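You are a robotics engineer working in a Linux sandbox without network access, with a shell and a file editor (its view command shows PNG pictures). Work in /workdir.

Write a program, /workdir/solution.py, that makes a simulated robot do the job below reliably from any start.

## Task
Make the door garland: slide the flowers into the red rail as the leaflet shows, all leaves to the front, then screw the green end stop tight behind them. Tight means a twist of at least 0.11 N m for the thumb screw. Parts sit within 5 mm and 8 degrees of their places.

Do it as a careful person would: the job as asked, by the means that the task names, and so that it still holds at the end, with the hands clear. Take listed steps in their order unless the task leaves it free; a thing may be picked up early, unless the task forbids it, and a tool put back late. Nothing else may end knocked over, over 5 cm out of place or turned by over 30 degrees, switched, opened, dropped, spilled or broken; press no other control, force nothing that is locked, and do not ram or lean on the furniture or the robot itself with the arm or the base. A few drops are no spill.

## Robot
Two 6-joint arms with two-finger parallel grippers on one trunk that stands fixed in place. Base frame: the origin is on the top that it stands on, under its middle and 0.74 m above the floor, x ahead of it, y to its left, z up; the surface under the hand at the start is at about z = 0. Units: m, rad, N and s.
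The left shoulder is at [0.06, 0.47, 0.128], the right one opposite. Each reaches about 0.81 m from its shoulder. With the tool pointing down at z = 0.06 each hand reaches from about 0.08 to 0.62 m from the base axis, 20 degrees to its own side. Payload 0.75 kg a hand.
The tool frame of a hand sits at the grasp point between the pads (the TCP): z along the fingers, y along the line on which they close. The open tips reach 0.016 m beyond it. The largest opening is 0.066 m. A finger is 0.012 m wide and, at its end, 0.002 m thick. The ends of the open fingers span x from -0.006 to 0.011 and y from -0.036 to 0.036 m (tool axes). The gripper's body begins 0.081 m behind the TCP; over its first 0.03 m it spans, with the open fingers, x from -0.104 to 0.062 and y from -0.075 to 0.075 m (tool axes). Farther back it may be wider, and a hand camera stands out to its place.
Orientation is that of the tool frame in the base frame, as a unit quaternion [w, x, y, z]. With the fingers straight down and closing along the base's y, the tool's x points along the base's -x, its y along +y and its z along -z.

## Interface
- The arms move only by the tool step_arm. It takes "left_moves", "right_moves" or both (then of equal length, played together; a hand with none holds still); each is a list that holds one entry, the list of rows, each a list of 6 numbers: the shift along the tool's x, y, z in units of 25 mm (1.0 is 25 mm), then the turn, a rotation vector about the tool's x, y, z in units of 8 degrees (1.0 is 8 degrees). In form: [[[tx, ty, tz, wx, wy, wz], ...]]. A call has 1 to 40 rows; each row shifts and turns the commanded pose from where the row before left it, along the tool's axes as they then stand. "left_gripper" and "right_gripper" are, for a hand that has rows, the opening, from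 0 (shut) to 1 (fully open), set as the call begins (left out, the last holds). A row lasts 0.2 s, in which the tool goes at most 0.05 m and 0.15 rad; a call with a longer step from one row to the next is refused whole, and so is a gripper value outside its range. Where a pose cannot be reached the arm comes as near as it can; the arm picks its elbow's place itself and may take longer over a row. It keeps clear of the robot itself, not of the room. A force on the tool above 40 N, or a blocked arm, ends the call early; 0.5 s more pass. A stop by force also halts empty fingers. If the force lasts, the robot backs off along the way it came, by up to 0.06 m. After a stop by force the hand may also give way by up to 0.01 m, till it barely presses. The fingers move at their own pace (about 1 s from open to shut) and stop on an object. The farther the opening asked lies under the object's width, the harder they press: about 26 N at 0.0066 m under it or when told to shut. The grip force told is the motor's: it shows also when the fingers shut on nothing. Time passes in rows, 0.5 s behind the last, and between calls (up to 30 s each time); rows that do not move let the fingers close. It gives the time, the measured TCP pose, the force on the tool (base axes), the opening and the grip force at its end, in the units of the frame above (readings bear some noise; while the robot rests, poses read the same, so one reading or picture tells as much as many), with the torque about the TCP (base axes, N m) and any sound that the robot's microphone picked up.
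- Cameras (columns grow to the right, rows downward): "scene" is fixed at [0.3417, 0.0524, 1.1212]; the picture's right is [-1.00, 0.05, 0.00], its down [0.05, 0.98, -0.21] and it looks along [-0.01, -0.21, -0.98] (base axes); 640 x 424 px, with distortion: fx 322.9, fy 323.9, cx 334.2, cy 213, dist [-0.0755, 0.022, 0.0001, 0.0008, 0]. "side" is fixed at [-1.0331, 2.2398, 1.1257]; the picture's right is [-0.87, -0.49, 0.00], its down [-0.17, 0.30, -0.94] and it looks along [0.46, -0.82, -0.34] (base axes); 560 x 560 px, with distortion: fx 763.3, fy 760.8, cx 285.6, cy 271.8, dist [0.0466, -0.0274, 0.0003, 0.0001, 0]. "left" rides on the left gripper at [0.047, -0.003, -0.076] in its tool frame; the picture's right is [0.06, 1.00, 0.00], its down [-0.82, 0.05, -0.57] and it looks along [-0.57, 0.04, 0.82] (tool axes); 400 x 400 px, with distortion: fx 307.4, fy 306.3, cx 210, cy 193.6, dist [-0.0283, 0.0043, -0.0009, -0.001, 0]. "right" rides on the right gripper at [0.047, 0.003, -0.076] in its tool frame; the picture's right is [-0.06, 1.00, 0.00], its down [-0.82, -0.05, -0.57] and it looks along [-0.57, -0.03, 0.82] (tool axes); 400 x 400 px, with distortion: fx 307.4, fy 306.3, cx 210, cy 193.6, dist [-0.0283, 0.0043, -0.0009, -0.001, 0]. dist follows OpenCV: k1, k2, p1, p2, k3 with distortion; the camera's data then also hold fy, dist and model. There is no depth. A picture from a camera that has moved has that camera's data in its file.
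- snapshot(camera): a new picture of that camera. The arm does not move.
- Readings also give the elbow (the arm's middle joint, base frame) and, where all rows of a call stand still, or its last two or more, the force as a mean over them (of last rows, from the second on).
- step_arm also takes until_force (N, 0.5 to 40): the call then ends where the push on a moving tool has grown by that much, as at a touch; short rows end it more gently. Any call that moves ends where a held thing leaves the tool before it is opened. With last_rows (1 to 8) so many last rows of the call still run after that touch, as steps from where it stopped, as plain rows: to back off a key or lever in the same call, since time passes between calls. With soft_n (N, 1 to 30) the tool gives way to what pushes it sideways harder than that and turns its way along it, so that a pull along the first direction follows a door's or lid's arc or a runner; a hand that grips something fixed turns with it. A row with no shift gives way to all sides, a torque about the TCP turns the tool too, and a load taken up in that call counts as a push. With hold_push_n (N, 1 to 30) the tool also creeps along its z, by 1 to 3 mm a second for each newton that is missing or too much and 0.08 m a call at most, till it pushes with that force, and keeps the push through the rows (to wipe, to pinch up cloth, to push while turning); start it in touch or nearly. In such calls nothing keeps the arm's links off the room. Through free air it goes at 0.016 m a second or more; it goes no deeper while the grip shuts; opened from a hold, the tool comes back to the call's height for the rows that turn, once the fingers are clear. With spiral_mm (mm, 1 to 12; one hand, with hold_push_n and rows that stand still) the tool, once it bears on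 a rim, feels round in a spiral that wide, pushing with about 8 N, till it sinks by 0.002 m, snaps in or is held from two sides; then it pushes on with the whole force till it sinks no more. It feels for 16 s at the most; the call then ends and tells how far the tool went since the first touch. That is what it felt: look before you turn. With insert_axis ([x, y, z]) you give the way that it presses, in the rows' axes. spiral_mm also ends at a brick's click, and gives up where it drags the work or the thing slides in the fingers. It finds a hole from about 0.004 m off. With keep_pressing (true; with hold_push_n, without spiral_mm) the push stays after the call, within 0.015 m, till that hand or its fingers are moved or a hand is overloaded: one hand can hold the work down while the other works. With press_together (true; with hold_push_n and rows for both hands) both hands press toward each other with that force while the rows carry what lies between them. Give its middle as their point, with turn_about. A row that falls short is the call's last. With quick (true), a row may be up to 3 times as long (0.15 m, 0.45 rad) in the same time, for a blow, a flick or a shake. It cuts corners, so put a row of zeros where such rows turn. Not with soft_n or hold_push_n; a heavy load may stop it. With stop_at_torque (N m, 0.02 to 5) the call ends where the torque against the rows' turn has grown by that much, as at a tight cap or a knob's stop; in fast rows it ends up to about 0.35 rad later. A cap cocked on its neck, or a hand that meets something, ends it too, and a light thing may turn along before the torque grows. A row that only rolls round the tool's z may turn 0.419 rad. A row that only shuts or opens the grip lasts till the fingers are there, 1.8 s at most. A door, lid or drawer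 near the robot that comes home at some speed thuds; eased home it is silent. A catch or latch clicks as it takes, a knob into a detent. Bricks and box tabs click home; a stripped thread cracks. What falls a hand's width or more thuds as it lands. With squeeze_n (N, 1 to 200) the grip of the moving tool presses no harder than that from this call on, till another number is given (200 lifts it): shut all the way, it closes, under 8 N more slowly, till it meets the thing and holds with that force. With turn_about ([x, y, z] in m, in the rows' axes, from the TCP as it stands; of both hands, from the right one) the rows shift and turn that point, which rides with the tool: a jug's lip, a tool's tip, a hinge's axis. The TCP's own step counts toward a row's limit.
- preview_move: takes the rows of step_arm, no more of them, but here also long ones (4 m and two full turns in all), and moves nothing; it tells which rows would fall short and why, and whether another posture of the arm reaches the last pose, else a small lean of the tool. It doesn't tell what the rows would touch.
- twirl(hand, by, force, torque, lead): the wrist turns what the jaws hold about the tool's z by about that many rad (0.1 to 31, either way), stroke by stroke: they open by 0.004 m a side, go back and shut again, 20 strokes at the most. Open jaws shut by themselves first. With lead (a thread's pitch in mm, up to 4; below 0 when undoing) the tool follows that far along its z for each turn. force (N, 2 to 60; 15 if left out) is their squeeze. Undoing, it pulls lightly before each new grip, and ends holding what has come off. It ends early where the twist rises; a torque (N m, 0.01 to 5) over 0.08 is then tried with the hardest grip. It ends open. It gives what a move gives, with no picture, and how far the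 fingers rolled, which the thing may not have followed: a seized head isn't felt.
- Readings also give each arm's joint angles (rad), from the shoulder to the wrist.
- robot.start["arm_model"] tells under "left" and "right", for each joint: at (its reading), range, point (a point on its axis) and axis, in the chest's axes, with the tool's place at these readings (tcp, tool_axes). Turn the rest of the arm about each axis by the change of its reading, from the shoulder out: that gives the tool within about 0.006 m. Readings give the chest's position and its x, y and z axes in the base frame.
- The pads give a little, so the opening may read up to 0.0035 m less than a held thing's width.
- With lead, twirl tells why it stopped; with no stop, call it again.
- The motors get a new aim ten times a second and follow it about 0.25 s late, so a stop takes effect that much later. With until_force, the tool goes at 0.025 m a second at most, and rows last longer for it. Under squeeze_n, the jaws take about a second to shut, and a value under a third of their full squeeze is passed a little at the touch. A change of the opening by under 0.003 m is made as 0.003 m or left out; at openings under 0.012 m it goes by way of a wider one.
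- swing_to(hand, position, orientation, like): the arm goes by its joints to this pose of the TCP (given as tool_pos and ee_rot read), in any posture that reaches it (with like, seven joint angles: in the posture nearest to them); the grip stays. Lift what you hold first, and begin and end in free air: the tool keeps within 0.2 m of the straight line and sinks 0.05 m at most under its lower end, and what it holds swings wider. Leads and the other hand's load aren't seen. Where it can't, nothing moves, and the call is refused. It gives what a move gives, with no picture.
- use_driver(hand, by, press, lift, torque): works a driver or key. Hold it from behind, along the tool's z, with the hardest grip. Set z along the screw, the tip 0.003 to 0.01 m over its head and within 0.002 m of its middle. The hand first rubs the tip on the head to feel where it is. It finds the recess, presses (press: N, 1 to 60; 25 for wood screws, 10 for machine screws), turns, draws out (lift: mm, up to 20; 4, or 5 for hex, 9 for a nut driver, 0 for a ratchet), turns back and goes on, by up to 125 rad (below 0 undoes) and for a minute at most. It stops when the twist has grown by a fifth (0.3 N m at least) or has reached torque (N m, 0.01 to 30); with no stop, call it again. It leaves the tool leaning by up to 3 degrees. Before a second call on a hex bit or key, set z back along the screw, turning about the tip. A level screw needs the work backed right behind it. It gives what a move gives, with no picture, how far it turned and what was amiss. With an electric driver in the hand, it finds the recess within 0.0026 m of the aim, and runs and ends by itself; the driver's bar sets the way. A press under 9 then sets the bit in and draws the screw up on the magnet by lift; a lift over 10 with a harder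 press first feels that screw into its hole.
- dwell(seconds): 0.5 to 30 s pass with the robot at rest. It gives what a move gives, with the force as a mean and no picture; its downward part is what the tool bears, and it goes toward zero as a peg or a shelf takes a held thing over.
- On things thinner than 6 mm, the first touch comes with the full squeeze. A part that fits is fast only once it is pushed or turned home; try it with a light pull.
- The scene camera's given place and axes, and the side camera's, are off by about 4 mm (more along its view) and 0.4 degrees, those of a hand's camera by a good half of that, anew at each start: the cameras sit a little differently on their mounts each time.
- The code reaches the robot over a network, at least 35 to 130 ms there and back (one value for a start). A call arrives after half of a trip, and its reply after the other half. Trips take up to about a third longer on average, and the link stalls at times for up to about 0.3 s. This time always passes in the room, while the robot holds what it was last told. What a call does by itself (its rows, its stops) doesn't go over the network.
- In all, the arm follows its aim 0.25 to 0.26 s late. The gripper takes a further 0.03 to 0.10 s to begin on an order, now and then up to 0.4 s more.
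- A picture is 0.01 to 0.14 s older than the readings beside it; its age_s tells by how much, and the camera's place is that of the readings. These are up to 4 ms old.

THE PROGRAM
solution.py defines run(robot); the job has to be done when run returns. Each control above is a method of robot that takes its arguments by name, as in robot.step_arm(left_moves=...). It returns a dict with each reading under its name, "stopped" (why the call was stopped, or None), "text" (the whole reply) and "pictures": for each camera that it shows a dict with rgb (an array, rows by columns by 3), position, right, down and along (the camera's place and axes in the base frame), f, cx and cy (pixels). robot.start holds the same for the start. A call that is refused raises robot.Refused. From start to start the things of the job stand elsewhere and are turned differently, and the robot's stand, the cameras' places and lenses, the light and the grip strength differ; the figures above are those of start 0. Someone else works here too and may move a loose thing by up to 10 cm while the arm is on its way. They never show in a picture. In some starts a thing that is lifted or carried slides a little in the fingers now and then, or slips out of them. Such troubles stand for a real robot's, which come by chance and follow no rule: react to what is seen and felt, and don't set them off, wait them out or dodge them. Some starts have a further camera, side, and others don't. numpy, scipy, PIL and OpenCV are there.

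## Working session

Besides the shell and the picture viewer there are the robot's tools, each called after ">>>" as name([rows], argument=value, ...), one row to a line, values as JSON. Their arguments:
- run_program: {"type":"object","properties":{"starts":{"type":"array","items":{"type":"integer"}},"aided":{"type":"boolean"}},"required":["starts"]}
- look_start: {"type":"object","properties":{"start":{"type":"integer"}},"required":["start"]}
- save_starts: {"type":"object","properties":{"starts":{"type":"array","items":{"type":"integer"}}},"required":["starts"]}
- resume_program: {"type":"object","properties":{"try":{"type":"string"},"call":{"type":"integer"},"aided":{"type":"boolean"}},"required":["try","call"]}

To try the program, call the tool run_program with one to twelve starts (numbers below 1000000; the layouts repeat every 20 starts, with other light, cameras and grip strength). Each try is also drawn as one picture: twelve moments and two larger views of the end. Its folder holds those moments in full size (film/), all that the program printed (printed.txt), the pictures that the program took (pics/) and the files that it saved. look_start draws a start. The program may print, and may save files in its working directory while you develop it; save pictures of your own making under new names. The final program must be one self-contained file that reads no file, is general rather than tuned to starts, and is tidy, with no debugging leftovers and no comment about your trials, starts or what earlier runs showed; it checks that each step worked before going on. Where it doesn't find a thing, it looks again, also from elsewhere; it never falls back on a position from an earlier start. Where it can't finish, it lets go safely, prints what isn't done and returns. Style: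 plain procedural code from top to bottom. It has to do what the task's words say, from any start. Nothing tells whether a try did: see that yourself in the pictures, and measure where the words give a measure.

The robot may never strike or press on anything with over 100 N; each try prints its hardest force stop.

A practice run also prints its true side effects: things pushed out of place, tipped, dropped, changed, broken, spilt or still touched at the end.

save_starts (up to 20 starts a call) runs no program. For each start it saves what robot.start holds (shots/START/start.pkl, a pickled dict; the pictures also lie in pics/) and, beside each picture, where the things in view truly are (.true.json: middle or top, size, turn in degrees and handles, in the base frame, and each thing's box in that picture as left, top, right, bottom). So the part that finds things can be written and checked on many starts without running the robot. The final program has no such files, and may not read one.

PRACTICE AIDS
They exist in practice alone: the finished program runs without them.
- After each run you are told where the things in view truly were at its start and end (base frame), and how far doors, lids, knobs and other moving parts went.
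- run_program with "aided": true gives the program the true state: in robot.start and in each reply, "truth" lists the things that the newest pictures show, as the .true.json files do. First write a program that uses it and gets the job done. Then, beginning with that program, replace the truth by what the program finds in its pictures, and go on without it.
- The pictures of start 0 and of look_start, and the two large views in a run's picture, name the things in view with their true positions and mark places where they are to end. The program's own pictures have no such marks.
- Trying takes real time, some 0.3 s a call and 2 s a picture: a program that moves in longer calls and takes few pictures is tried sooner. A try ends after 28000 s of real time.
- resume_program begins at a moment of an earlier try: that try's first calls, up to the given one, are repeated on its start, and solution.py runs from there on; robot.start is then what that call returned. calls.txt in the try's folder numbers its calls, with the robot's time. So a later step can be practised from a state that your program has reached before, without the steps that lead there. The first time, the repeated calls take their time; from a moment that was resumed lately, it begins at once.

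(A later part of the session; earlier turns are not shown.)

```bash
cd /workdir && ls -la . src dev runs | head -100 && wc -l src/*.py
```

```text
.:
total 72
drwxr-xr-x  9 agent agent  4096 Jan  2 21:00 .
drwxr-xr-x 22 root  root   4096 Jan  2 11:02 ..
drwxr-xr-x  2 agent agent  4096 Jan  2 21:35 dev
drwxr-xr-x  2 agent agent  4096 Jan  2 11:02 pics
drwxr-xr-x 20 agent agent  4096 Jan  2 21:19 runs
drwxr-xr-x 22 agent agent  4096 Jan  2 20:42 shots
-rw-r--r--  1 agent agent 31591 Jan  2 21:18 solution.py
drwxr-xr-x  2 agent agent  4096 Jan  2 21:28 src
drwxr-xr-x  3 agent agent  4096 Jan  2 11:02 start0
drwxr-xr-x  2 agent agent  4096 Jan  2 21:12 v

dev:
total 3868
drwxr-xr-x 2 agent agent    4096 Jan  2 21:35 .
drwxr-xr-x 9 agent agent    4096 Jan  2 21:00 ..
-rw-r--r-- 1 agent agent    1641 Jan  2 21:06 boot.py
-rw-r--r-- 1 agent agent    1670 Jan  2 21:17 cov.py
-rw-r--r-- 1 agent agent    1267 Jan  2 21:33 data.py
-rw-r--r-- 1 agent agent     442 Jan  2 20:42 dump.py
-rw-r--r-- 1 agent agent     942 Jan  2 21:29 f1.py
-rw-r--r-- 1 agent agent    1257 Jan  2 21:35 f2.py
-rw-r--r-- 1 agent agent     732 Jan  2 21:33 f3.py
-rw-r--r-- 1 agent agent     116 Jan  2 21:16 fake.py
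-rw-r--r-- 1 agent agent     604 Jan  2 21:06 g1.py
-rw-r--r-- 1 agent agent     844 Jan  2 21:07 g2.py
-rw-r--r-- 1 agent agent     515 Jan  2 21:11 g3.py
-rw-r--r-- 1 agent agent     668 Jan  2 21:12 g4.py
-rw-r--r-- 1 agent agent    1023 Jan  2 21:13 g5.py
-rw-r--r-- 1 agent agent    1212 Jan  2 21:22 g6.py
-rw-r--r-- 1 agent agent    3017 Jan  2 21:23 g7.py
-rw-r--r-- 1 agent agent    6696 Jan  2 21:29 geo.py
-rw-r--r-- 1 agent agent    2788 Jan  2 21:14 k1.py
-rw-r--r-- 1 agent agent     918 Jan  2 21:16 k2.py
-rw-r--r-- 1 agent agent    1441 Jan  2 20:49 kin.py
-rw-r--r-- 1 agent agent    2409 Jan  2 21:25 lab.py
-rw-r--r-- 1 agent agent     951 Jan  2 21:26 lab2.py
-rw-r--r-- 1 agent agent    1841 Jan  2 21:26 lab3.py
-rw-r--r-- 1 agent agent 3499403 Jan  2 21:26 labels.pkl
-rw-r--r-- 1 agent agent     599 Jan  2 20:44 mont.py
-rw-r--r-- 1 agent agent     753 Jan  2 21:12 rail_g.pkl
-rw-r--r-- 1 agent agent  315660 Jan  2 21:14 rail_obs.pkl
-rw-r--r-- 1 agent agent    1587 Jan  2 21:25 shape_g.pkl
-rw-r--r-- 1 agent agent    3240 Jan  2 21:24 shapes.py
-rw-r--r-- 1 agent agent    3774 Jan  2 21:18 t_data.py
-rw-r--r-- 1 agent agent    2245 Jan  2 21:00 t_geo.py
-rw-r--r-- 1 agent agent    1483 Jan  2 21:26 table.txt
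-rw-r--r-- 1 agent agent     315 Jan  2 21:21 v1.py
-rw-r--r-- 1 agent agent    1060 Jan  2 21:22 v2.py

runs:
total 80
drwxr-xr-x 20 agent agent 4096 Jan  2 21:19 .
drwxr-xr-x  9 agent agent 4096 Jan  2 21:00 ..
drwxr-xr-x  4 agent agent 4096 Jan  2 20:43 002_start0
drwxr-xr-x  4 agent agent 4096 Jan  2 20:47 003_start13
drwxr-xr-x  4 agent agent 4096 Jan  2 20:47 003_start2
drwxr-xr-x  4 agent agent 4096 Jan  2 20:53 004_start11
drwxr-xr-x  4 agent agent 4096 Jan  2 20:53 004_start17
drwxr-xr-x  4 agent agent 4096 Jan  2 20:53 004_start4
drwxr-xr-x  4 agent agent 4096 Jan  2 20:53 004_start8
drwxr-xr-x  4 agent agent 4096 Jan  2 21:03 005_start13
drwxr-xr-x  4 agent agent 4096 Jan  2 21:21 006_start20
drwxr-xr-x  4 agent agent 4096 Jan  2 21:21 006_start21
drwxr-xr-x  4 agent agent 4096 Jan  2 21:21 006_start22
drwxr-xr-x  4 agent agent 4096 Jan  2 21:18 006_start23
drwxr-xr-x  4 agent agent 4096 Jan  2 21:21 006_start25
drwxr-xr-x  4 agent agent 4096 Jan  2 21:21 006_start27
drwxr-xr-x  4 agent agent 4096 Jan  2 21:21 006_start32
drwxr-xr-x  4 agent agent 4096 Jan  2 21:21 006_start36
drwxr-xr-x  4 agent agent 4096 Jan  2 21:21 006_start38
drwxr-xr-x  4 agent agent 4096 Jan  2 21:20 006_start39

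src:
total 72
drwxr-xr-x 2 agent agent  4096 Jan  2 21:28 .
drwxr-xr-x 9 agent agent  4096 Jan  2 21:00 ..
-rw-r--r-- 1 agent agent   217 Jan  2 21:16 00_head.py
-rw-r--r-- 1 agent agent  9081 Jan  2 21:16 10_arm.py
-rw-r--r-- 1 agent agent  3059 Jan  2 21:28 20_paint.py
-rw-r--r-- 1 agent agent  4489 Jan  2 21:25 25_models.py
-rw-r--r-- 1 agent agent 12975 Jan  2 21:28 30_fit.py
-rw-r--r-- 1 agent agent  3587 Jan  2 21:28 40_look.py
-rw-r--r-- 1 agent agent  2150 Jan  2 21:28 45_room.py
-rw-r--r-- 1 agent agent 10135 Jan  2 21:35 50_find.py
    8 src/00_head.py
  260 src/10_arm.py
   65 src/20_paint.py
   95 src/25_models.py
  235 src/30_fit.py
   76 src/40_look.py
   42 src/45_room.py
  194 src/50_find.py
  975 total
```

```bash
cd /workdir && cat src/00_head.py src/10_arm.py
```

```text
"""Makes the door garland: nine flowers into the rail, then the end stop and its screw."""
import math

import cv2
import numpy as np
from scipy.spatial import ConvexHull
from scipy.spatial.transform import Rotation

# ---------------------------------------------------------------- frames

X, Y, Z = np.eye(3)
MM = 0.001
DEG = math.pi / 180


def turn(vector):
    """Rotation matrix of a rotation vector."""
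    return cv2.Rodrigues(np.asarray(vector, float))[0]


def turn_of(matrix):
    """Rotation vector of a rotation matrix."""
    return Rotation.from_matrix(matrix).as_rotvec()


def frame(position=(0, 0, 0), axes=None):
    pose = np.eye(4)
    pose[:3, 3] = position
    if axes is not None:
        pose[:3, :3] = axes
    return pose


def inverse(pose):
    return frame(-pose[:3, :3].T @ pose[:3, 3], pose[:3, :3].T)


def apply(pose, points):
    return np.asarray(points, float) @ pose[:3, :3].T + pose[:3, 3]


def shifted(pose, shift):
    return frame(pose[:3, 3] + shift, pose[:3, :3])


def at_height(pose, z):
    return shifted(pose, (z - pose[2, 3]) * Z)


def unit(vector):
    return np.asarray(vector, float) / max(np.linalg.norm(vector), 1e-12)


def wrap(angle):
    return (angle + math.pi) % (2 * math.pi) - math.pi


def heading(vector):
    return math.atan2(vector[1], vector[0])


def angle_between(a, b):
    return math.acos(np.clip(unit(a) @ unit(b), -1, 1))


def shortest_turn(a, b):
    """Rotation vector that takes direction a to direction b."""
    return unit(np.cross(a, b)) * angle_between(a, b)


def nudged(pose, step, pivot):
    """A pose shifted and turned about one of its own points; the step is in the outer frame."""
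    point = apply(pose, pivot)
    spin = turn(step[3:])
    return frame(point + step[:3] + spin @ (pose[:3, 3] - point), spin @ pose[:3, :3])


def step_between(pose, other, pivot):
    return np.r_[apply(other, pivot) - apply(pose, pivot), turn_of(other[:3, :3] @ pose[:3, :3].T)]


def down(yaw, pitch=0.0):
    """Tool axes with the fingers down and the camera looking along yaw.
    A positive pitch raises the camera's side of the hand."""
    return turn(yaw * Z) @ turn(pitch * Y) @ np.diag([-1.0, 1.0, -1.0])


# ---------------------------------------------------------------- arm

HANDS = ("left", "right")
SIDE = {"left": 1, "right": -1}
UPPER_ARM = np.array([0.05955, 0.0, 0.3])
FOREARM, HAND_LENGTH = 0.3, 0.2
JOINT_LOW = np.array([-3.0, -1.75, 0.42, -2.95, 0.25, -2.98])
JOINT_HIGH = np.array([3.0, 1.18, 3.0, 2.95, 2.15, 2.98])
FULL_OPENING = 0.066

S = {}  # what is known of the robot and the room during a run


def shoulder(hand):
    return S["shoulder"][hand]


def forward(hand, q):
    axes = turn(q[0] * Z) @ turn(q[1] * Y)
    place = shoulder(hand) + axes @ UPPER_ARM
    axes = axes @ turn(q[2] * Y)
    place = place + FOREARM * axes[:, 2]
    axes = axes @ turn(q[3] * Z) @ turn(q[4] * Y) @ turn(q[5] * Z)
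    return frame(place + HAND_LENGTH * axes[:, 2], axes)


def joints_for(hand, pose):
    wrist = pose[:3, 3] - HAND_LENGTH * pose[:3, 2] - shoulder(hand)
    upper = np.linalg.norm(UPPER_ARM)
    crank = math.atan2(UPPER_ARM[0], UPPER_ARM[2])
    bend = math.acos(np.clip((wrist @ wrist - upper ** 2 - FOREARM ** 2) / (2 * upper * FOREARM), -1, 1))
    waist = heading(wrist)
    lift = (math.atan2(math.hypot(wrist[0], wrist[1]), wrist[2]) - crank
            - math.atan2(FOREARM * math.sin(bend), upper + FOREARM * math.cos(bend)))
    rest = (turn(waist * Z) @ turn((lift + bend + crank) * Y)).T @ pose[:3, :3]
    return np.array([waist, lift, bend + crank, math.atan2(rest[1, 2], rest[0, 2]),
                     math.acos(np.clip(rest[2, 2], -1, 1)), math.atan2(rest[2, 1], -rest[2, 0])])


def give(hand, q, errors):
    """How far the joints truly stand from their readings: a fixed part and one that grows with the arm's reach."""
    forearm = math.sin(q[1] + q[2])
    return errors[:6] + [0, errors[18] * (math.sin(q[1] + 0.2) + forearm - 1.2), errors[19] * (forearm - 0.9), 0, 0, 0]


def tool_at(hand, q, errors):
    return nudged(np.eye(4), errors[6:12], shoulder(hand)) @ forward(hand, q + give(hand, q, errors))


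def readings_for(hand, pose):
    """The joint readings at which the tool truly has this pose."""
    errors = S["errors"][hand]
    q = joints_for(hand, inverse(nudged(np.eye(4), errors[6:12], shoulder(hand))) @ pose)
    return q - give(hand, q, errors)


def note(reply):
    S["reply"] = reply
    return reply


def read_pose(hand):
    w, x, y, z = S["reply"][hand + "_ee_rot"]
    return frame(S["reply"][hand + "_tool_pos"], Rotation.from_quat([x, y, z, w]).as_matrix())


def read_joints(hand):
    return joints_for(hand, read_pose(hand))


def tool(hand):
    return tool_at(hand, read_joints(hand), S["errors"][hand])


def opening(hand):
    return S["reply"][hand + "_gripper_width"]


def lead(hand, q, way):
    """How far each joint's aim has to lie ahead of it while it moves the given way (+1 or -1)."""
    pose = forward(hand, q)
    reach = np.linalg.norm((pose[:3, 3] - 0.14 * pose[:3, 2] - shoulder(hand))[:2])
    sag = np.array([0, -0.048 * reach, -0.010, 0, 0.003, 0])
    friction = np.array([0.003, 0.006 + 0.034 * reach, 0.010, 0.003, 0.004, 0.003])
    return sag + way * friction * S["friction"][hand]


def lean_and_yaw(hand, pose):
    """An orientation as a lean from straight down and a yaw within the wrist's range."""
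    lean = shortest_turn(-Z, pose[:3, 2])
    yaw = heading(-(turn(-lean) @ pose[:3, 0]))
    q = joints_for(hand, pose)
    middle = q[0] - q[5] - 0.5 * q[3]
    return lean, middle + wrap(yaw - middle)


def straight_path(hand, start, end, speed):
    (lean0, yaw0), (lean1, yaw1) = lean_and_yaw(hand, start), lean_and_yaw(hand, end)
    shift = end[:3, 3] - start[:3, 3]
    swing = np.linalg.norm(lean1 - lean0) + abs(yaw1 - yaw0)
    count = 1 + int(max(np.linalg.norm(shift) / (0.2 * speed), swing / min(0.105, speed)))
    return [frame(start[:3, 3] + t * shift, turn(lean0 + t * (lean1 - lean0)) @ down(yaw0 + t * (yaw1 - yaw0)))
            for t in np.arange(1, count + 1) / count]


def send_aims(hand, aims, rest=1, **options):
    """Plays a list of joint aims as rows; returns why it was stopped, or None."""
    rows, before = [], forward(hand, S["aim"][hand])
    for q in aims:
        after = forward(hand, q)
        step = inverse(before) @ after
        swing = turn_of(step[:3, :3])
        parts = 1 + int(max(np.linalg.norm(step[:3, 3]) / 0.048, np.linalg.norm(swing) / 0.145))
        for k in range(parts):
            shift = turn(-swing * k / parts) @ step[:3, 3] / parts
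            rows.append([*(shift / 0.025), *(swing / parts / (8 * DEG))])
        before = after
    rows += [[0.0] * 6] * rest
    if aims:
        S["aim"][hand] = np.array(aims[-1])
    for first in range(0, len(rows), 40):
        reply = note(S["robot"].step_arm(**{hand + "_moves": [rows[first:first + 40]]}, **options))
        if reply["stopped"]:
            S["aim"][hand] = read_joints(hand)
            S["way"][hand] = np.zeros(6)
            return reply["stopped"]
    return None


def follow(hand, joint_path, touching=False, **options):
    """Moves through joint angles, with the aims set ahead by what friction and sag take."""
    at, old_way = read_joints(hand), S["way"][hand]
    way, run, aim, aims = old_way.copy(), np.zeros(6), S["aim"][hand].copy(), []
    for q in joint_path:
        moves = np.abs(q - at) > 0.0004
        new_way = np.where(moves, np.sign(q - at), way)
        run = np.where(new_way == way, run, 0) + np.where(moves, np.abs(q - at), 0)
        way, at = new_way, np.where(moves, q, at)
        aim = np.where(moves, q + lead(hand, q, way), aim)
        aims.append(aim)
    stopped = send_aims(hand, aims, **options)
    if stopped:
        return stopped
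    S["way"][hand] = way
    if not touching:
        q = read_joints(hand)
        short = (at - q) * way
        span = np.abs(lead(hand, q, 1) - lead(hand, q, -1))
        reversed_ = (way * old_way < 0) & (run > 0.004) & (run < 0.25)
        change = np.where(reversed_, np.clip(0.25 * short / span, -0.1, 0.1), 0)
        S["friction"][hand] = np.clip(S["friction"][hand] * (1 + change), 0.5, 1.7)
        slid = (run > 0.0015) & (short < 0.8 * run)
        S["aim"][hand] = np.where(slid, q + lead(hand, q, way), S["aim"][hand])
    return None


def move(hand, poses, speed=0.16, **options):
    """Moves the tool in straight lines through poses."""
    path, at = [], tool(hand)
    for pose in poses:
        path += straight_path(hand, at, pose, speed)
        at = pose
    return follow(hand, [readings_for(hand, pose) for pose in path], **options)


def set_grip(hand, width, rest=1, **options):
    return send_aims(hand, [], rest=rest, **{hand + "_gripper": min(1.0, width / FULL_OPENING)}, **options)


def start_arms(robot):
    S.clear()
    S.update(robot=robot, reply=robot.start, shoulder={}, aim={}, way={}, friction={}, errors={})
    for hand in HANDS:
        S["shoulder"][hand] = np.add(robot.start["chest position"], robot.start["arm_model"][hand]["point"][1])
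        S["friction"][hand] = np.ones(6)
        S["errors"][hand] = np.zeros(20)
        S["way"][hand] = np.zeros(6)
        q = read_joints(hand)
        S["aim"][hand] = q + lead(hand, q, 0)
```

```bash
cd /workdir && cat src/20_paint.py src/25_models.py src/30_fit.py
```

```text
# ---------------------------------------------------------------- colours

BLUE, WOOD, GREEN, WHITE, DARK, RED, ORANGE, YELLOW, GOLD, ROSE = range(10)
ANY = -1

# How each paint looks: weight, then the middle and the spread of (warmth, greenness, log brightness).
SHADES = [
    (BLUE, 0.6, -0.53, -0.01, 5.5, 0.032, 0.021, 0.27),
    (BLUE, 0.8, -0.51, -0.01, 5.6, 0.034, 0.021, 0.23),
    (WOOD, 0.6, 0.23, 0.00, 5.8, 0.035, 0.015, 0.24),
    (WOOD, 0.8, 0.26, 0.00, 5.6, 0.025, 0.015, 0.29),
    (GREEN, 0.3, -0.26, 0.40, 4.5, 0.082, 0.159, 0.36),
    (GREEN, 0.4, -0.06, 0.44, 5.1, 0.028, 0.062, 0.25),
    (GREEN, 0.5, 0.02, 0.38, 5.5, 0.048, 0.084, 0.26),
    (GREEN, 0.7, 0.04, 0.61, 5.1, 0.026, 0.061, 0.25),
    (WHITE, 0.9, 0.04, 0.01, 6.0, 0.024, 0.015, 0.34),
    (WHITE, 0.4, 0.08, 0.03, 5.3, 0.029, 0.019, 0.34),
    (DARK, 0.6, -0.03, -0.04, 4.4, 0.054, 0.024, 0.30),
    (DARK, 0.8, 0.05, -0.01, 4.4, 0.050, 0.022, 0.36),
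    (RED, 0.2, 0.07, -0.39, 4.4, 0.099, 0.056, 0.40),
    (RED, 0.4, 0.15, -0.14, 5.5, 0.035, 0.040, 0.27),
    (RED, 0.4, 0.26, -0.25, 5.2, 0.038, 0.037, 0.33),
    (RED, 0.5, 0.36, -0.35, 5.0, 0.036, 0.037, 0.31),
    (RED, 0.6, 0.44, -0.43, 4.8, 0.038, 0.040, 0.37),
    (ORANGE, 0.8, 0.62, -0.22, 4.9, 0.039, 0.033, 0.26),
    (ORANGE, 0.6, 0.64, -0.31, 4.4, 0.040, 0.048, 0.30),
    (YELLOW, 1.0, 0.52, 0.16, 5.0, 0.031, 0.036, 0.34),
    (GOLD, 0.3, 0.04, 0.05, 6.6, 0.050, 0.040, 0.16),
    (GOLD, 0.2, 0.13, 0.19, 5.0, 0.118, 0.063, 0.23),
    (GOLD, 0.3, 0.22, 0.17, 6.4, 0.061, 0.034, 0.18),
    (GOLD, 0.4, 0.36, 0.15, 6.1, 0.031, 0.029, 0.21),
    (GOLD, 0.8, 0.40, 0.13, 5.7, 0.026, 0.018, 0.25),
    (ROSE, 0.6, 0.49, -0.51, 3.5, 0.083, 0.071, 0.32),
    (ROSE, 0.8, 0.64, -0.66, 4.1, 0.043, 0.043, 0.31),
]
WOOD_COLOUR = np.array([1.0, 0.72, 0.43])


def shade_of(rgb):
    red, green, blue = cv2.split(rgb)
    total = red + green + blue + 12
    return (red - blue) / total, (2 * green - red - blue) / total, np.log(total)


def white_balance(camera, rgb):
    """Gains that take a camera's colour cast out, judged by the table's wood in its pictures so far."""
    warmth, greenness, brightness = shade_of(rgb)
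    wood = rgb[(np.abs(warmth - 0.26) < 0.11) & (np.abs(greenness) < 0.06) & (brightness > 4.8)]
    seen = S["wood"].setdefault(camera, [])
    if len(wood) > 6000:
        seen.append(np.median(wood / wood[:, :1], axis=0))
    gains = WOOD_COLOUR / np.median(seen, axis=0) if seen else np.ones(3)
    return np.clip(gains / gains.mean(), 0.8, 1.2).astype(np.float32)


def paint_chances(rgb):
    """For each pixel and paint, how well the colour suits it: 1 for the likeliest paint."""
    shade = shade_of(rgb)
    chances = np.zeros((10,) + rgb.shape[:2], np.float32)
    for paint, weight, *numbers in SHADES:
        off = 1 + sum(((values - middle) / spread) ** 2 for values, middle, spread in zip(shade, numbers, numbers[3:])) / 7
        chances[paint] = np.maximum(chances[paint], (weight / math.prod(numbers[3:])) ** 0.6 / (off * off * off))
    return chances / chances.max(0)


# ---------------------------------------------------------------- shapes, in millimetres, made of convex parts

def part(paint, points, traced=True):
    points = np.asarray(points, float) * MM
    middle = (points.min(0) + points.max(0)) / 2
    return {"paint": paint, "points": points, "traced": traced, "middle": middle,
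            "planes": np.unique(np.round(ConvexHull(points).equations, 6), axis=0).astype(np.float32),
            "radius": np.linalg.norm(points - middle, axis=1).max()}


def prism(paint, plan, low, high, traced=True):
    return part(paint, [(x, y, z) for z in (low, high) for x, y in plan], traced)


def oblong(xs, ys):
    return [(x, y) for x in xs for y in ys]


def topped(paint, plan, low, high, side=ANY):
    """A prism of which only the top face has a dependable colour."""
    return [prism(paint, plan, high - 0.2, high), prism(side, plan, low, high - 0.2, traced=False)]


def turned(paint, profile, sides=16, at=(0, 0), traced=True):
    ring = np.arange(sides) * 2 * math.pi / sides
    return part(paint, [(at[0] + r * math.cos(a), at[1] + r * math.sin(a), z) for r, z in profile for a in ring], traced)


def rail_parts():
    """The origin lies on the board under the screw hole; y runs to the closed end."""
    parts = topped(RED, oblong((-15, 15), (-21, 369.5)), 0, 6, RED) + topped(RED, oblong((-10, 10), (364, 369.5)), 6, 13, RED)
    parts.append(turned(DARK, [(2.75, 5.9), (2.75, 6.05)]))
    for s in (-1, 1):
        parts += topped(RED, oblong((12 * s, 15 * s), (-21, 25.2)), 6, 11.1, RED)
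        parts += topped(GOLD, [(15.1 * s, 25.2), (9 * s, 25.2), (5.5 * s, 32.2), (5.5 * s, 364), (15.1 * s, 364)], 11, 13.1)
        parts.append(prism(ANY, oblong((10.5 * s, 15 * s), (25.2, 369.5)), 6, 11, traced=False))
    return parts


def board_parts():
    """The board and the blocks that hold the rail, in the rail's frame."""
    parts = topped(BLUE, oblong((-94.8, 165.2), (-196, 464)), -12, 0)
    for ys in ((-32.9, -21.8), (370.2, 381.3)):
        parts += topped(WOOD, oblong((-12, 12), ys), 0, 5.1)
    for s in (-1, 1):
        for ys in ((52.4, 76.3), (297.4, 321.3)):
            parts += topped(WOOD, oblong((15.7 * s, 27.1 * s), ys), 0, 7.1)
    return parts


def finger_parts(width, margin=0):
    parts = []
    for s in (-1, 1):
        inner, more = width / MM / 2 - margin, 2 * margin
        tip = [(x, s * (inner + y), 16.1 + margin) for x in (-1.6 - margin, 8.4 + margin) for y in (0, 2 + more)]
        root = [(x, s * (inner + y), -55) for x in (-27.2 - margin, 22.1 + margin) for y in (7.1, 34.7 + more)]
        parts.append(part(DARK, tip + root))
    return parts


def slider_parts(paint):
    """The origin lies under the middle of the foot; y runs along the foot and the leaf points to -x."""
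    foot = [(a * x, b * y) for a in (-1, 1) for b in (-1, 1) for x, y in ((10, 15), (7, 19))]
    parts = [prism(WHITE, foot, 0, 3.2), turned(GREEN, [(4.1, 3.2), (4.1, 11)], 8), turned(GREEN, [(8.5, 11), (8.5, 12.2)], 12)]
    if paint == WHITE:
        buds = turned(WHITE, [(8, 17.5), (13.2, 20.5), (14.2, 23.5), (12, 27), (7.5, 30.3), (2, 32)])
        return parts + [turned(GREEN, [(3, 12.2), (7, 17.5)], 8), {**buds, "trust": 0.25}]
    leaf = [(-x, s * w, 11.9 - x / 64 + z) for s in (-1, 1) for z in (-0.3, 0.3) for x, w in
            ((6, 4.5), (14, 9.4), (25, 13.2), (38, 14.7), (51, 13.4), (64, 9.7), (74, 5.5), (83, 0.2))]
    radii = (7, 14.4, 16.5, 17.9, 15.2, 7) if paint == ROSE else (11, 17.2, 18, 16.7, 12.9, 6)
    head = turned(paint, list(zip(radii, (13, 16.5, 21.5, 26, 30.5, 34))), 20)
    return parts + [part(GREEN, leaf), {**head, "trust": 0.4 if paint == ROSE else 1.0}]


def stop_parts():
    return topped(GREEN, oblong((-9.9, 9.9), (-19, 19)), 0, 15) + [turned(DARK, [(3.2, 14.9), (3.2, 15.05)])]


def screw_parts():
    """The origin lies at the tip."""
    parts = [turned(GOLD, [(r, low), (r, high)]) for r, low, high in
             ((2.2, 0, 18), (6.9, 18, 20.4), (4.4, 20.4, 34.2), (12.2, 34.2, 46.3))]
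    return parts + [{**turned(WHITE, [(11.6, 46.3), (10.6, 48.7)]), "trust": 0.4}, turned(GREEN, [(7, 48.6), (4, 49)])]


def post_parts():
    """The wooden holder of the screw, in the rail's frame."""
    return [turned(WOOD, [(9.1, 22.1), (9.1, 22.3)], at=POST), turned(ANY, [(9.1, 0), (9.1, 22.1)], at=POST, traced=False),
            turned(DARK, [(3, 22.2), (3, 22.35)], at=POST)]


POST = (15.1, -146.1)
RAIL_PARTS, BOARD_PARTS = rail_parts(), board_parts()


# ---------------------------------------------------------------- fitting models to pictures

def given_pose(picture):
    axes = np.column_stack([picture["right"], picture["down"], picture["along"]])
    return frame(picture["position"], Rotation.from_matrix(axes).as_matrix())


def develop(camera, picture):
    """A picture with the lens distortion taken out, and the chance of each paint at each pixel."""
    lens = np.array([[picture["f"], 0, picture["cx"]], [0, picture.get("fy", picture["f"]), picture["cy"]], [0, 0, 1]])
    size = picture["rgb"].shape[1::-1]
    maps = cv2.initUndistortRectifyMap(lens, np.asarray(picture.get("dist", np.zeros(5)), float), None, lens,
                                       size, cv2.CV_32FC1)
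    rgb = cv2.remap(picture["rgb"].astype(np.float32), *maps, cv2.INTER_CUBIC, borderMode=cv2.BORDER_REPLICATE)
    rgb = cv2.GaussianBlur(np.clip(rgb, 0, 255), (0, 0), 0.7)
    rgb *= white_balance(camera, rgb)
    given = given_pose(picture)
    return {"rgb": rgb, "paints": paint_chances(rgb), "focal": np.diag(lens)[:2], "centre": lens[:2, 2],
            "size": np.array(size), "given": given, "pose": given, "hiders": []}


def pixels_of(view, points):
    """Pixels of points in the camera's frame."""
    return points[..., :2] / np.maximum(points[..., 2:], 1e-4) * view["focal"] + view["centre"]


def rays_of(view, pixels):
    pixels = np.asarray(pixels, float)
    return np.concatenate([(pixels - view["centre"]) / view["focal"], np.ones(pixels.shape[:-1] + (1,))], -1)


def seen_at(view, points):
    return pixels_of(view, apply(inverse(view["pose"]), points))


def on_level(view, pixels, z):
    """Where the rays of some pixels meet a level plane."""
    rays, eye = rays_of(view, pixels) @ view["pose"][:3, :3].T, view["pose"][:3, 3]
    return eye + rays * (z - eye[2]) / np.minimum(rays[..., 2:], -1e-3)


def sample(image, pixels):
    pixels = pixels.astype(np.float32)
    return cv2.remap(image, pixels[..., 0], pixels[..., 1], cv2.INTER_LINEAR, borderMode=cv2.BORDER_REPLICATE)


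def first_hit(parts, pose, rays):
    """Depth and number of the first part that each ray meets (-1 for none); pose is in the camera's frame."""
    back = np.linalg.inv(pose)
    eye, ways = back[:3, 3], (rays @ back[:3, :3].T).astype(np.float32)
    lengths = (ways ** 2).sum(1)
    depth, which = np.full(len(rays), np.inf), np.full(len(rays), -1)
    for number, part in enumerate(parts):
        to_middle = part["middle"] - eye
        near = np.flatnonzero(to_middle @ to_middle - (ways @ to_middle) ** 2 / lengths < part["radius"] ** 2)
        if not len(near):
            continue
        slope = part["planes"][:, :3] @ ways[near].T
        slope[slope == 0] = 1e-9
        meet = -(part["planes"][:, :3] @ eye + part["planes"][:, 3]).astype(np.float32)[:, None] / slope
        enter, leave = np.where(slope < 0, meet, 0).max(0), np.where(slope > 0, meet, np.inf).min(0)
        hit = (enter < leave) & (enter < depth[near])
        depth[near[hit]], which[near[hit]] = enter[hit], number
    return depth, which


def hidden(view, rays, depth, others=()):
    """Which rays are blocked, nearer than depth, by the fingers or by other things given in the camera's frame."""
    blocked = np.zeros(len(rays), bool)
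    for parts, pose in [*view["hiders"], *others]:
        blocked |= first_hit(parts, pose, rays)[0] < depth
    return blocked


def outline(view, parts, pose, spacing, inset, others=()):
    """Points on a model's visible borders between paints: model points, normals, parts and outer paints."""
    points, normals, numbers = [], [], []
    for number, part in enumerate(parts):
        if not part["traced"]:
            continue
        corners = part["points"]
        depth = apply(pose, corners)[:, 2] - 0.02
        if depth.max() <= 0:
            continue
        if depth.min() < 0:
            front, rear = corners[depth > 0], corners[depth <= 0]
            share = (depth[depth > 0][:, None] / (depth[depth > 0][:, None] - depth[depth <= 0]))[..., None]
            corners = np.vstack([front, (front[:, None] + share * (rear - front[:, None])).reshape(-1, 3)])
        seen = apply(pose, corners)
        pixels = pixels_of(view, seen)
        if (pixels.max(0) < 0).any() or (pixels.min(0) > view["size"]).any():
            continue
        a = cv2.convexHull(pixels.astype(np.float32), returnPoints=False)[:, 0]
        b = np.roll(a, -1)
        sides = pixels[b] - pixels[a]
        lengths = np.linalg.norm(sides, axis=1)
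        ends = np.cumsum(lengths)
        marks = np.arange(spacing / 2, ends[-1], spacing)
        side = np.searchsorted(ends, marks)
        share = 1 - (ends[side] - marks) / lengths[side]
        a, b = a[side], b[side]
        share = share * seen[a, 2] / (share * seen[a, 2] + (1 - share) * seen[b, 2])
        points.append(corners[a] + share[:, None] * (corners[b] - corners[a]))
        normals.append(sides[side][:, ::-1] * [1, -1] / lengths[side, None])
        numbers.append(np.full(len(side), number))
    if not points:
        return np.zeros((0, 3)), np.zeros((0, 2)), np.zeros(0, int), np.zeros(0, int)
    points, normals, numbers = np.vstack(points), np.vstack(normals), np.concatenate(numbers)
    pixels = pixels_of(view, apply(pose, points))
    keep = ((pixels > 3) & (pixels < view["size"] - 4)).all(1)
    points, normals, numbers, pixels = points[keep], normals[keep], numbers[keep], pixels[keep]
    rays = rays_of(view, np.vstack([pixels + k * normals for k in (-inset, -0.3, 0.3, inset)]))
    depth = np.tile(apply(pose, points)[:, 2], 4)
    paint = np.array([part["paint"] for part in parts] + [ANY])
    hit = first_hit(parts, pose, rays)[1].reshape(4, -1)
    inner, outer = paint[hit[1]], paint[hit[2]]
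    keep = (hit[1] == numbers) & (inner != outer) & (paint[hit[0]] == inner) & (paint[hit[3]] != inner)
    outer = np.where(paint[hit[3]] == outer, outer, ANY)
    keep &= ~hidden(view, rays, depth + 0.004, others).reshape(4, -1).any(0)
    return points[keep], normals[keep], numbers[keep], outer[keep]


def find_edges(view, pixels, normals, inner, outer, reach, inset):
    """Along each normal, the offset of the best border between the two paints, and how good it is."""
    steps = np.arange(-reach - inset, reach + inset + 0.1, 0.5)
    gap = int(round(2 * inset))
    line = pixels[:, None] + steps[:, None] * normals[:, None]
    along = normals[:, None, ::-1] * [1, -1]
    colours = sum(sample(view["rgb"], line + k * along) for k in (-1, 0, 1)) / 3
    cells = np.clip(np.round(line).astype(int), 0, view["size"] - 1)
    rows = np.arange(len(pixels))
    is_inner = view["paints"][inner[:, None], cells[..., 1], cells[..., 0]]
    is_outer = np.where(outer[:, None] == ANY, 1 - is_inner, view["paints"][outer[:, None], cells[..., 1], cells[..., 0]])
    match = np.sqrt(np.clip(is_inner[:, :-2 * gap] * is_outer[:, 2 * gap:], 0, 1))
    change = np.linalg.norm(colours[:, gap + 1:1 - gap] - colours[:, gap - 1:-1 - gap], axis=2)
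    offsets = steps[gap:-gap]
    peak = np.zeros(change.shape, bool)
    peak[:, 1:-1] = (change[:, 1:-1] >= change[:, :-2]) & (change[:, 1:-1] > change[:, 2:])
    merit = peak * match * change / (change + 6)
    best = np.clip((merit * (1 - 0.5 * (offsets / reach) ** 2)).argmax(1), 1, len(offsets) - 2)
    left, middle, right = (change[rows, best + k] for k in (-1, 0, 1))
    fine = np.clip(0.5 * (left - right) / np.minimum(left - 2 * middle + right, -1e-6), -1, 1)
    return offsets[best] + 0.5 * fine, merit[rows, best]


def edge_terms(view, parts, pose, pivot, reach, spacing, others):
    """For a model at a pose in the room, one row for each point of its outline: how far each of the six
    ways to move shifts the point, where the edge was found, how clearly, and how far the shape is trusted."""
    back = inverse(view["pose"])
    in_camera = back @ pose
    inset = 2.5 if np.linalg.norm(apply(in_camera, parts[0]["middle"])) < 0.17 else 1.5
    others = [(other, back @ place) for other, place in others]
    points, normals, numbers, outer = outline(view, parts, in_camera, spacing, inset, others)
    if len(points) < 3:
        return np.zeros((0, 9))
    inner, trust = np.array([(piece["paint"], piece.get("trust", 1.0)) for piece in parts])[numbers].T
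    seen = apply(in_camera, points)
    offsets, merits = find_edges(view, pixels_of(view, seen), normals, inner.astype(int), outer, reach, inset)
    across = normals * view["focal"] / seen[:, 2:]
    pull = np.column_stack([across, -(across * seen[:, :2]).sum(1) / seen[:, 2]]) @ back[:3, :3]
    return np.column_stack([pull, np.cross(apply(pose, points) - apply(pose, pivot), pull), offsets, merits, trust])


def fit(views, parts, guess, spread, pivot=(0, 0, 0), reaches=(10, 7, 5, 3, 3), spacing=4, others=(), prior=None):
    """Refines a pose on the edges in some pictures. spread tells how far it may lie from the prior (or the guess):
    three shifts and three turns in the room's axes, or their information matrix. Returns the pose, the share
    of its edges that were found, and the information matrix of what they tell."""
    pose, prior = guess, guess if prior is None else prior
    firmness = np.diag(np.asarray(spread, float) ** -2.0) if np.ndim(spread) == 1 else spread
    found, told = 0.0, np.zeros((6, 6))
    for reach in reaches:
        terms = np.vstack([edge_terms(view, parts, pose, pivot, reach, spacing, others) for view in views])
        if len(terms) < 6:
            return pose, 0.0, np.zeros((6, 6))
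        slopes, (offsets, merits, trust) = terms[:, :6], terms[:, 6:].T
        to_prior, step = step_between(pose, prior, pivot), np.zeros(6)
        for width in (0.6, 0.4, 0.25, 0.25):
            miss = (offsets - slopes @ step) / np.maximum(width * reach, 0.8 / trust)
            weights = trust ** 2 * merits * (merits > 0.08) / (1 + miss ** 2) ** 2 * spacing / 8
            told = slopes.T @ (slopes * weights[:, None])
            step = np.linalg.solve(told + firmness, slopes.T @ (weights * offsets) + firmness @ to_prior)
        pose = nudged(pose, step, pivot)
        found = np.average((merits > 0.15) & (np.abs(offsets - slopes @ step) < 1.5 / trust), weights=trust)
    return pose, found, told


def drawn(view, parts, pose, step=1):
    """A model's paints in a window of a picture (ANY where it is not), and that window as two slices.
    The parts are drawn in the order of their height in the model, those nearest to the camera last."""
    in_camera = inverse(view["pose"]) @ pose
    eye = inverse(in_camera)[2, 3]
    shapes = []
    for piece in sorted(parts, key=lambda piece: -abs(eye - piece["middle"][2])):
        seen = apply(in_camera, piece["points"])
        if seen[:, 2].min() > 0.01:
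            shapes.append((piece["paint"], cv2.convexHull(pixels_of(view, seen).astype(np.float32))[:, 0]))
    corners = np.vstack([shape for _, shape in shapes] or [np.zeros((1, 2))])
    low, high = (np.clip(bound, 0, view["size"]).astype(int) for bound in (corners.min(0), corners.max(0) + 2))
    paints = np.full(-((low - high) // step)[::-1], ANY, np.int8)
    for paint, shape in shapes if paints.size else []:
        cv2.fillConvexPoly(paints, np.round((shape - low) * 16 / step).astype(np.int32), int(paint), shift=4)
    return paints, (slice(low[1], high[1], step), slice(low[0], high[0], step))


def overlap(views, parts, pose):
    """How much of a model's area has the right colour, less how much has a wrong one, and all the area
    that could be judged. Both are in square millimetres, summed over the pictures."""
    gain = area = 0.0
    for view in views:
        scale = np.linalg.norm(pose[:3, 3] - view["pose"][:3, 3]) / view["focal"][0] / MM
        step = max(1, int(1.2 / scale))
        paints, window = drawn(view, parts, pose, step)
        judged = (paints != ANY) & view["free"][window]
        chances = view["paints"][(slice(None),) + window][(paints[judged], *np.nonzero(judged))]
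        gain += (2 * chances.sum() - len(chances)) * (scale * step) ** 2
        area += len(chances) * (scale * step) ** 2
    return gain, area


def search(views, parts, guesses, spread, pivot, rounds, settle=lambda pose: pose, keep=6):
    """Improves on the best of some poses by trying others near them, in ever smaller steps."""
    chance = np.random.default_rng(0)
    best = sorted(((overlap(views, parts, pose)[0], pose) for pose in guesses), key=lambda entry: -entry[0])[:keep]
    for turn_number in range(rounds):
        for place, (gain, pose) in enumerate(best):
            for _ in range(10):
                trial = settle(nudged(pose, chance.normal(size=6) * spread * 0.8 ** turn_number, pivot))
                trial_gain = overlap(views, parts, trial)[0]
                if trial_gain > gain:
                    gain, pose = trial_gain, trial
            best[place] = gain, pose
        best = sorted(best, key=lambda entry: -entry[0])[:max(1, len(best) - 1)]
    return best[0][1]
```

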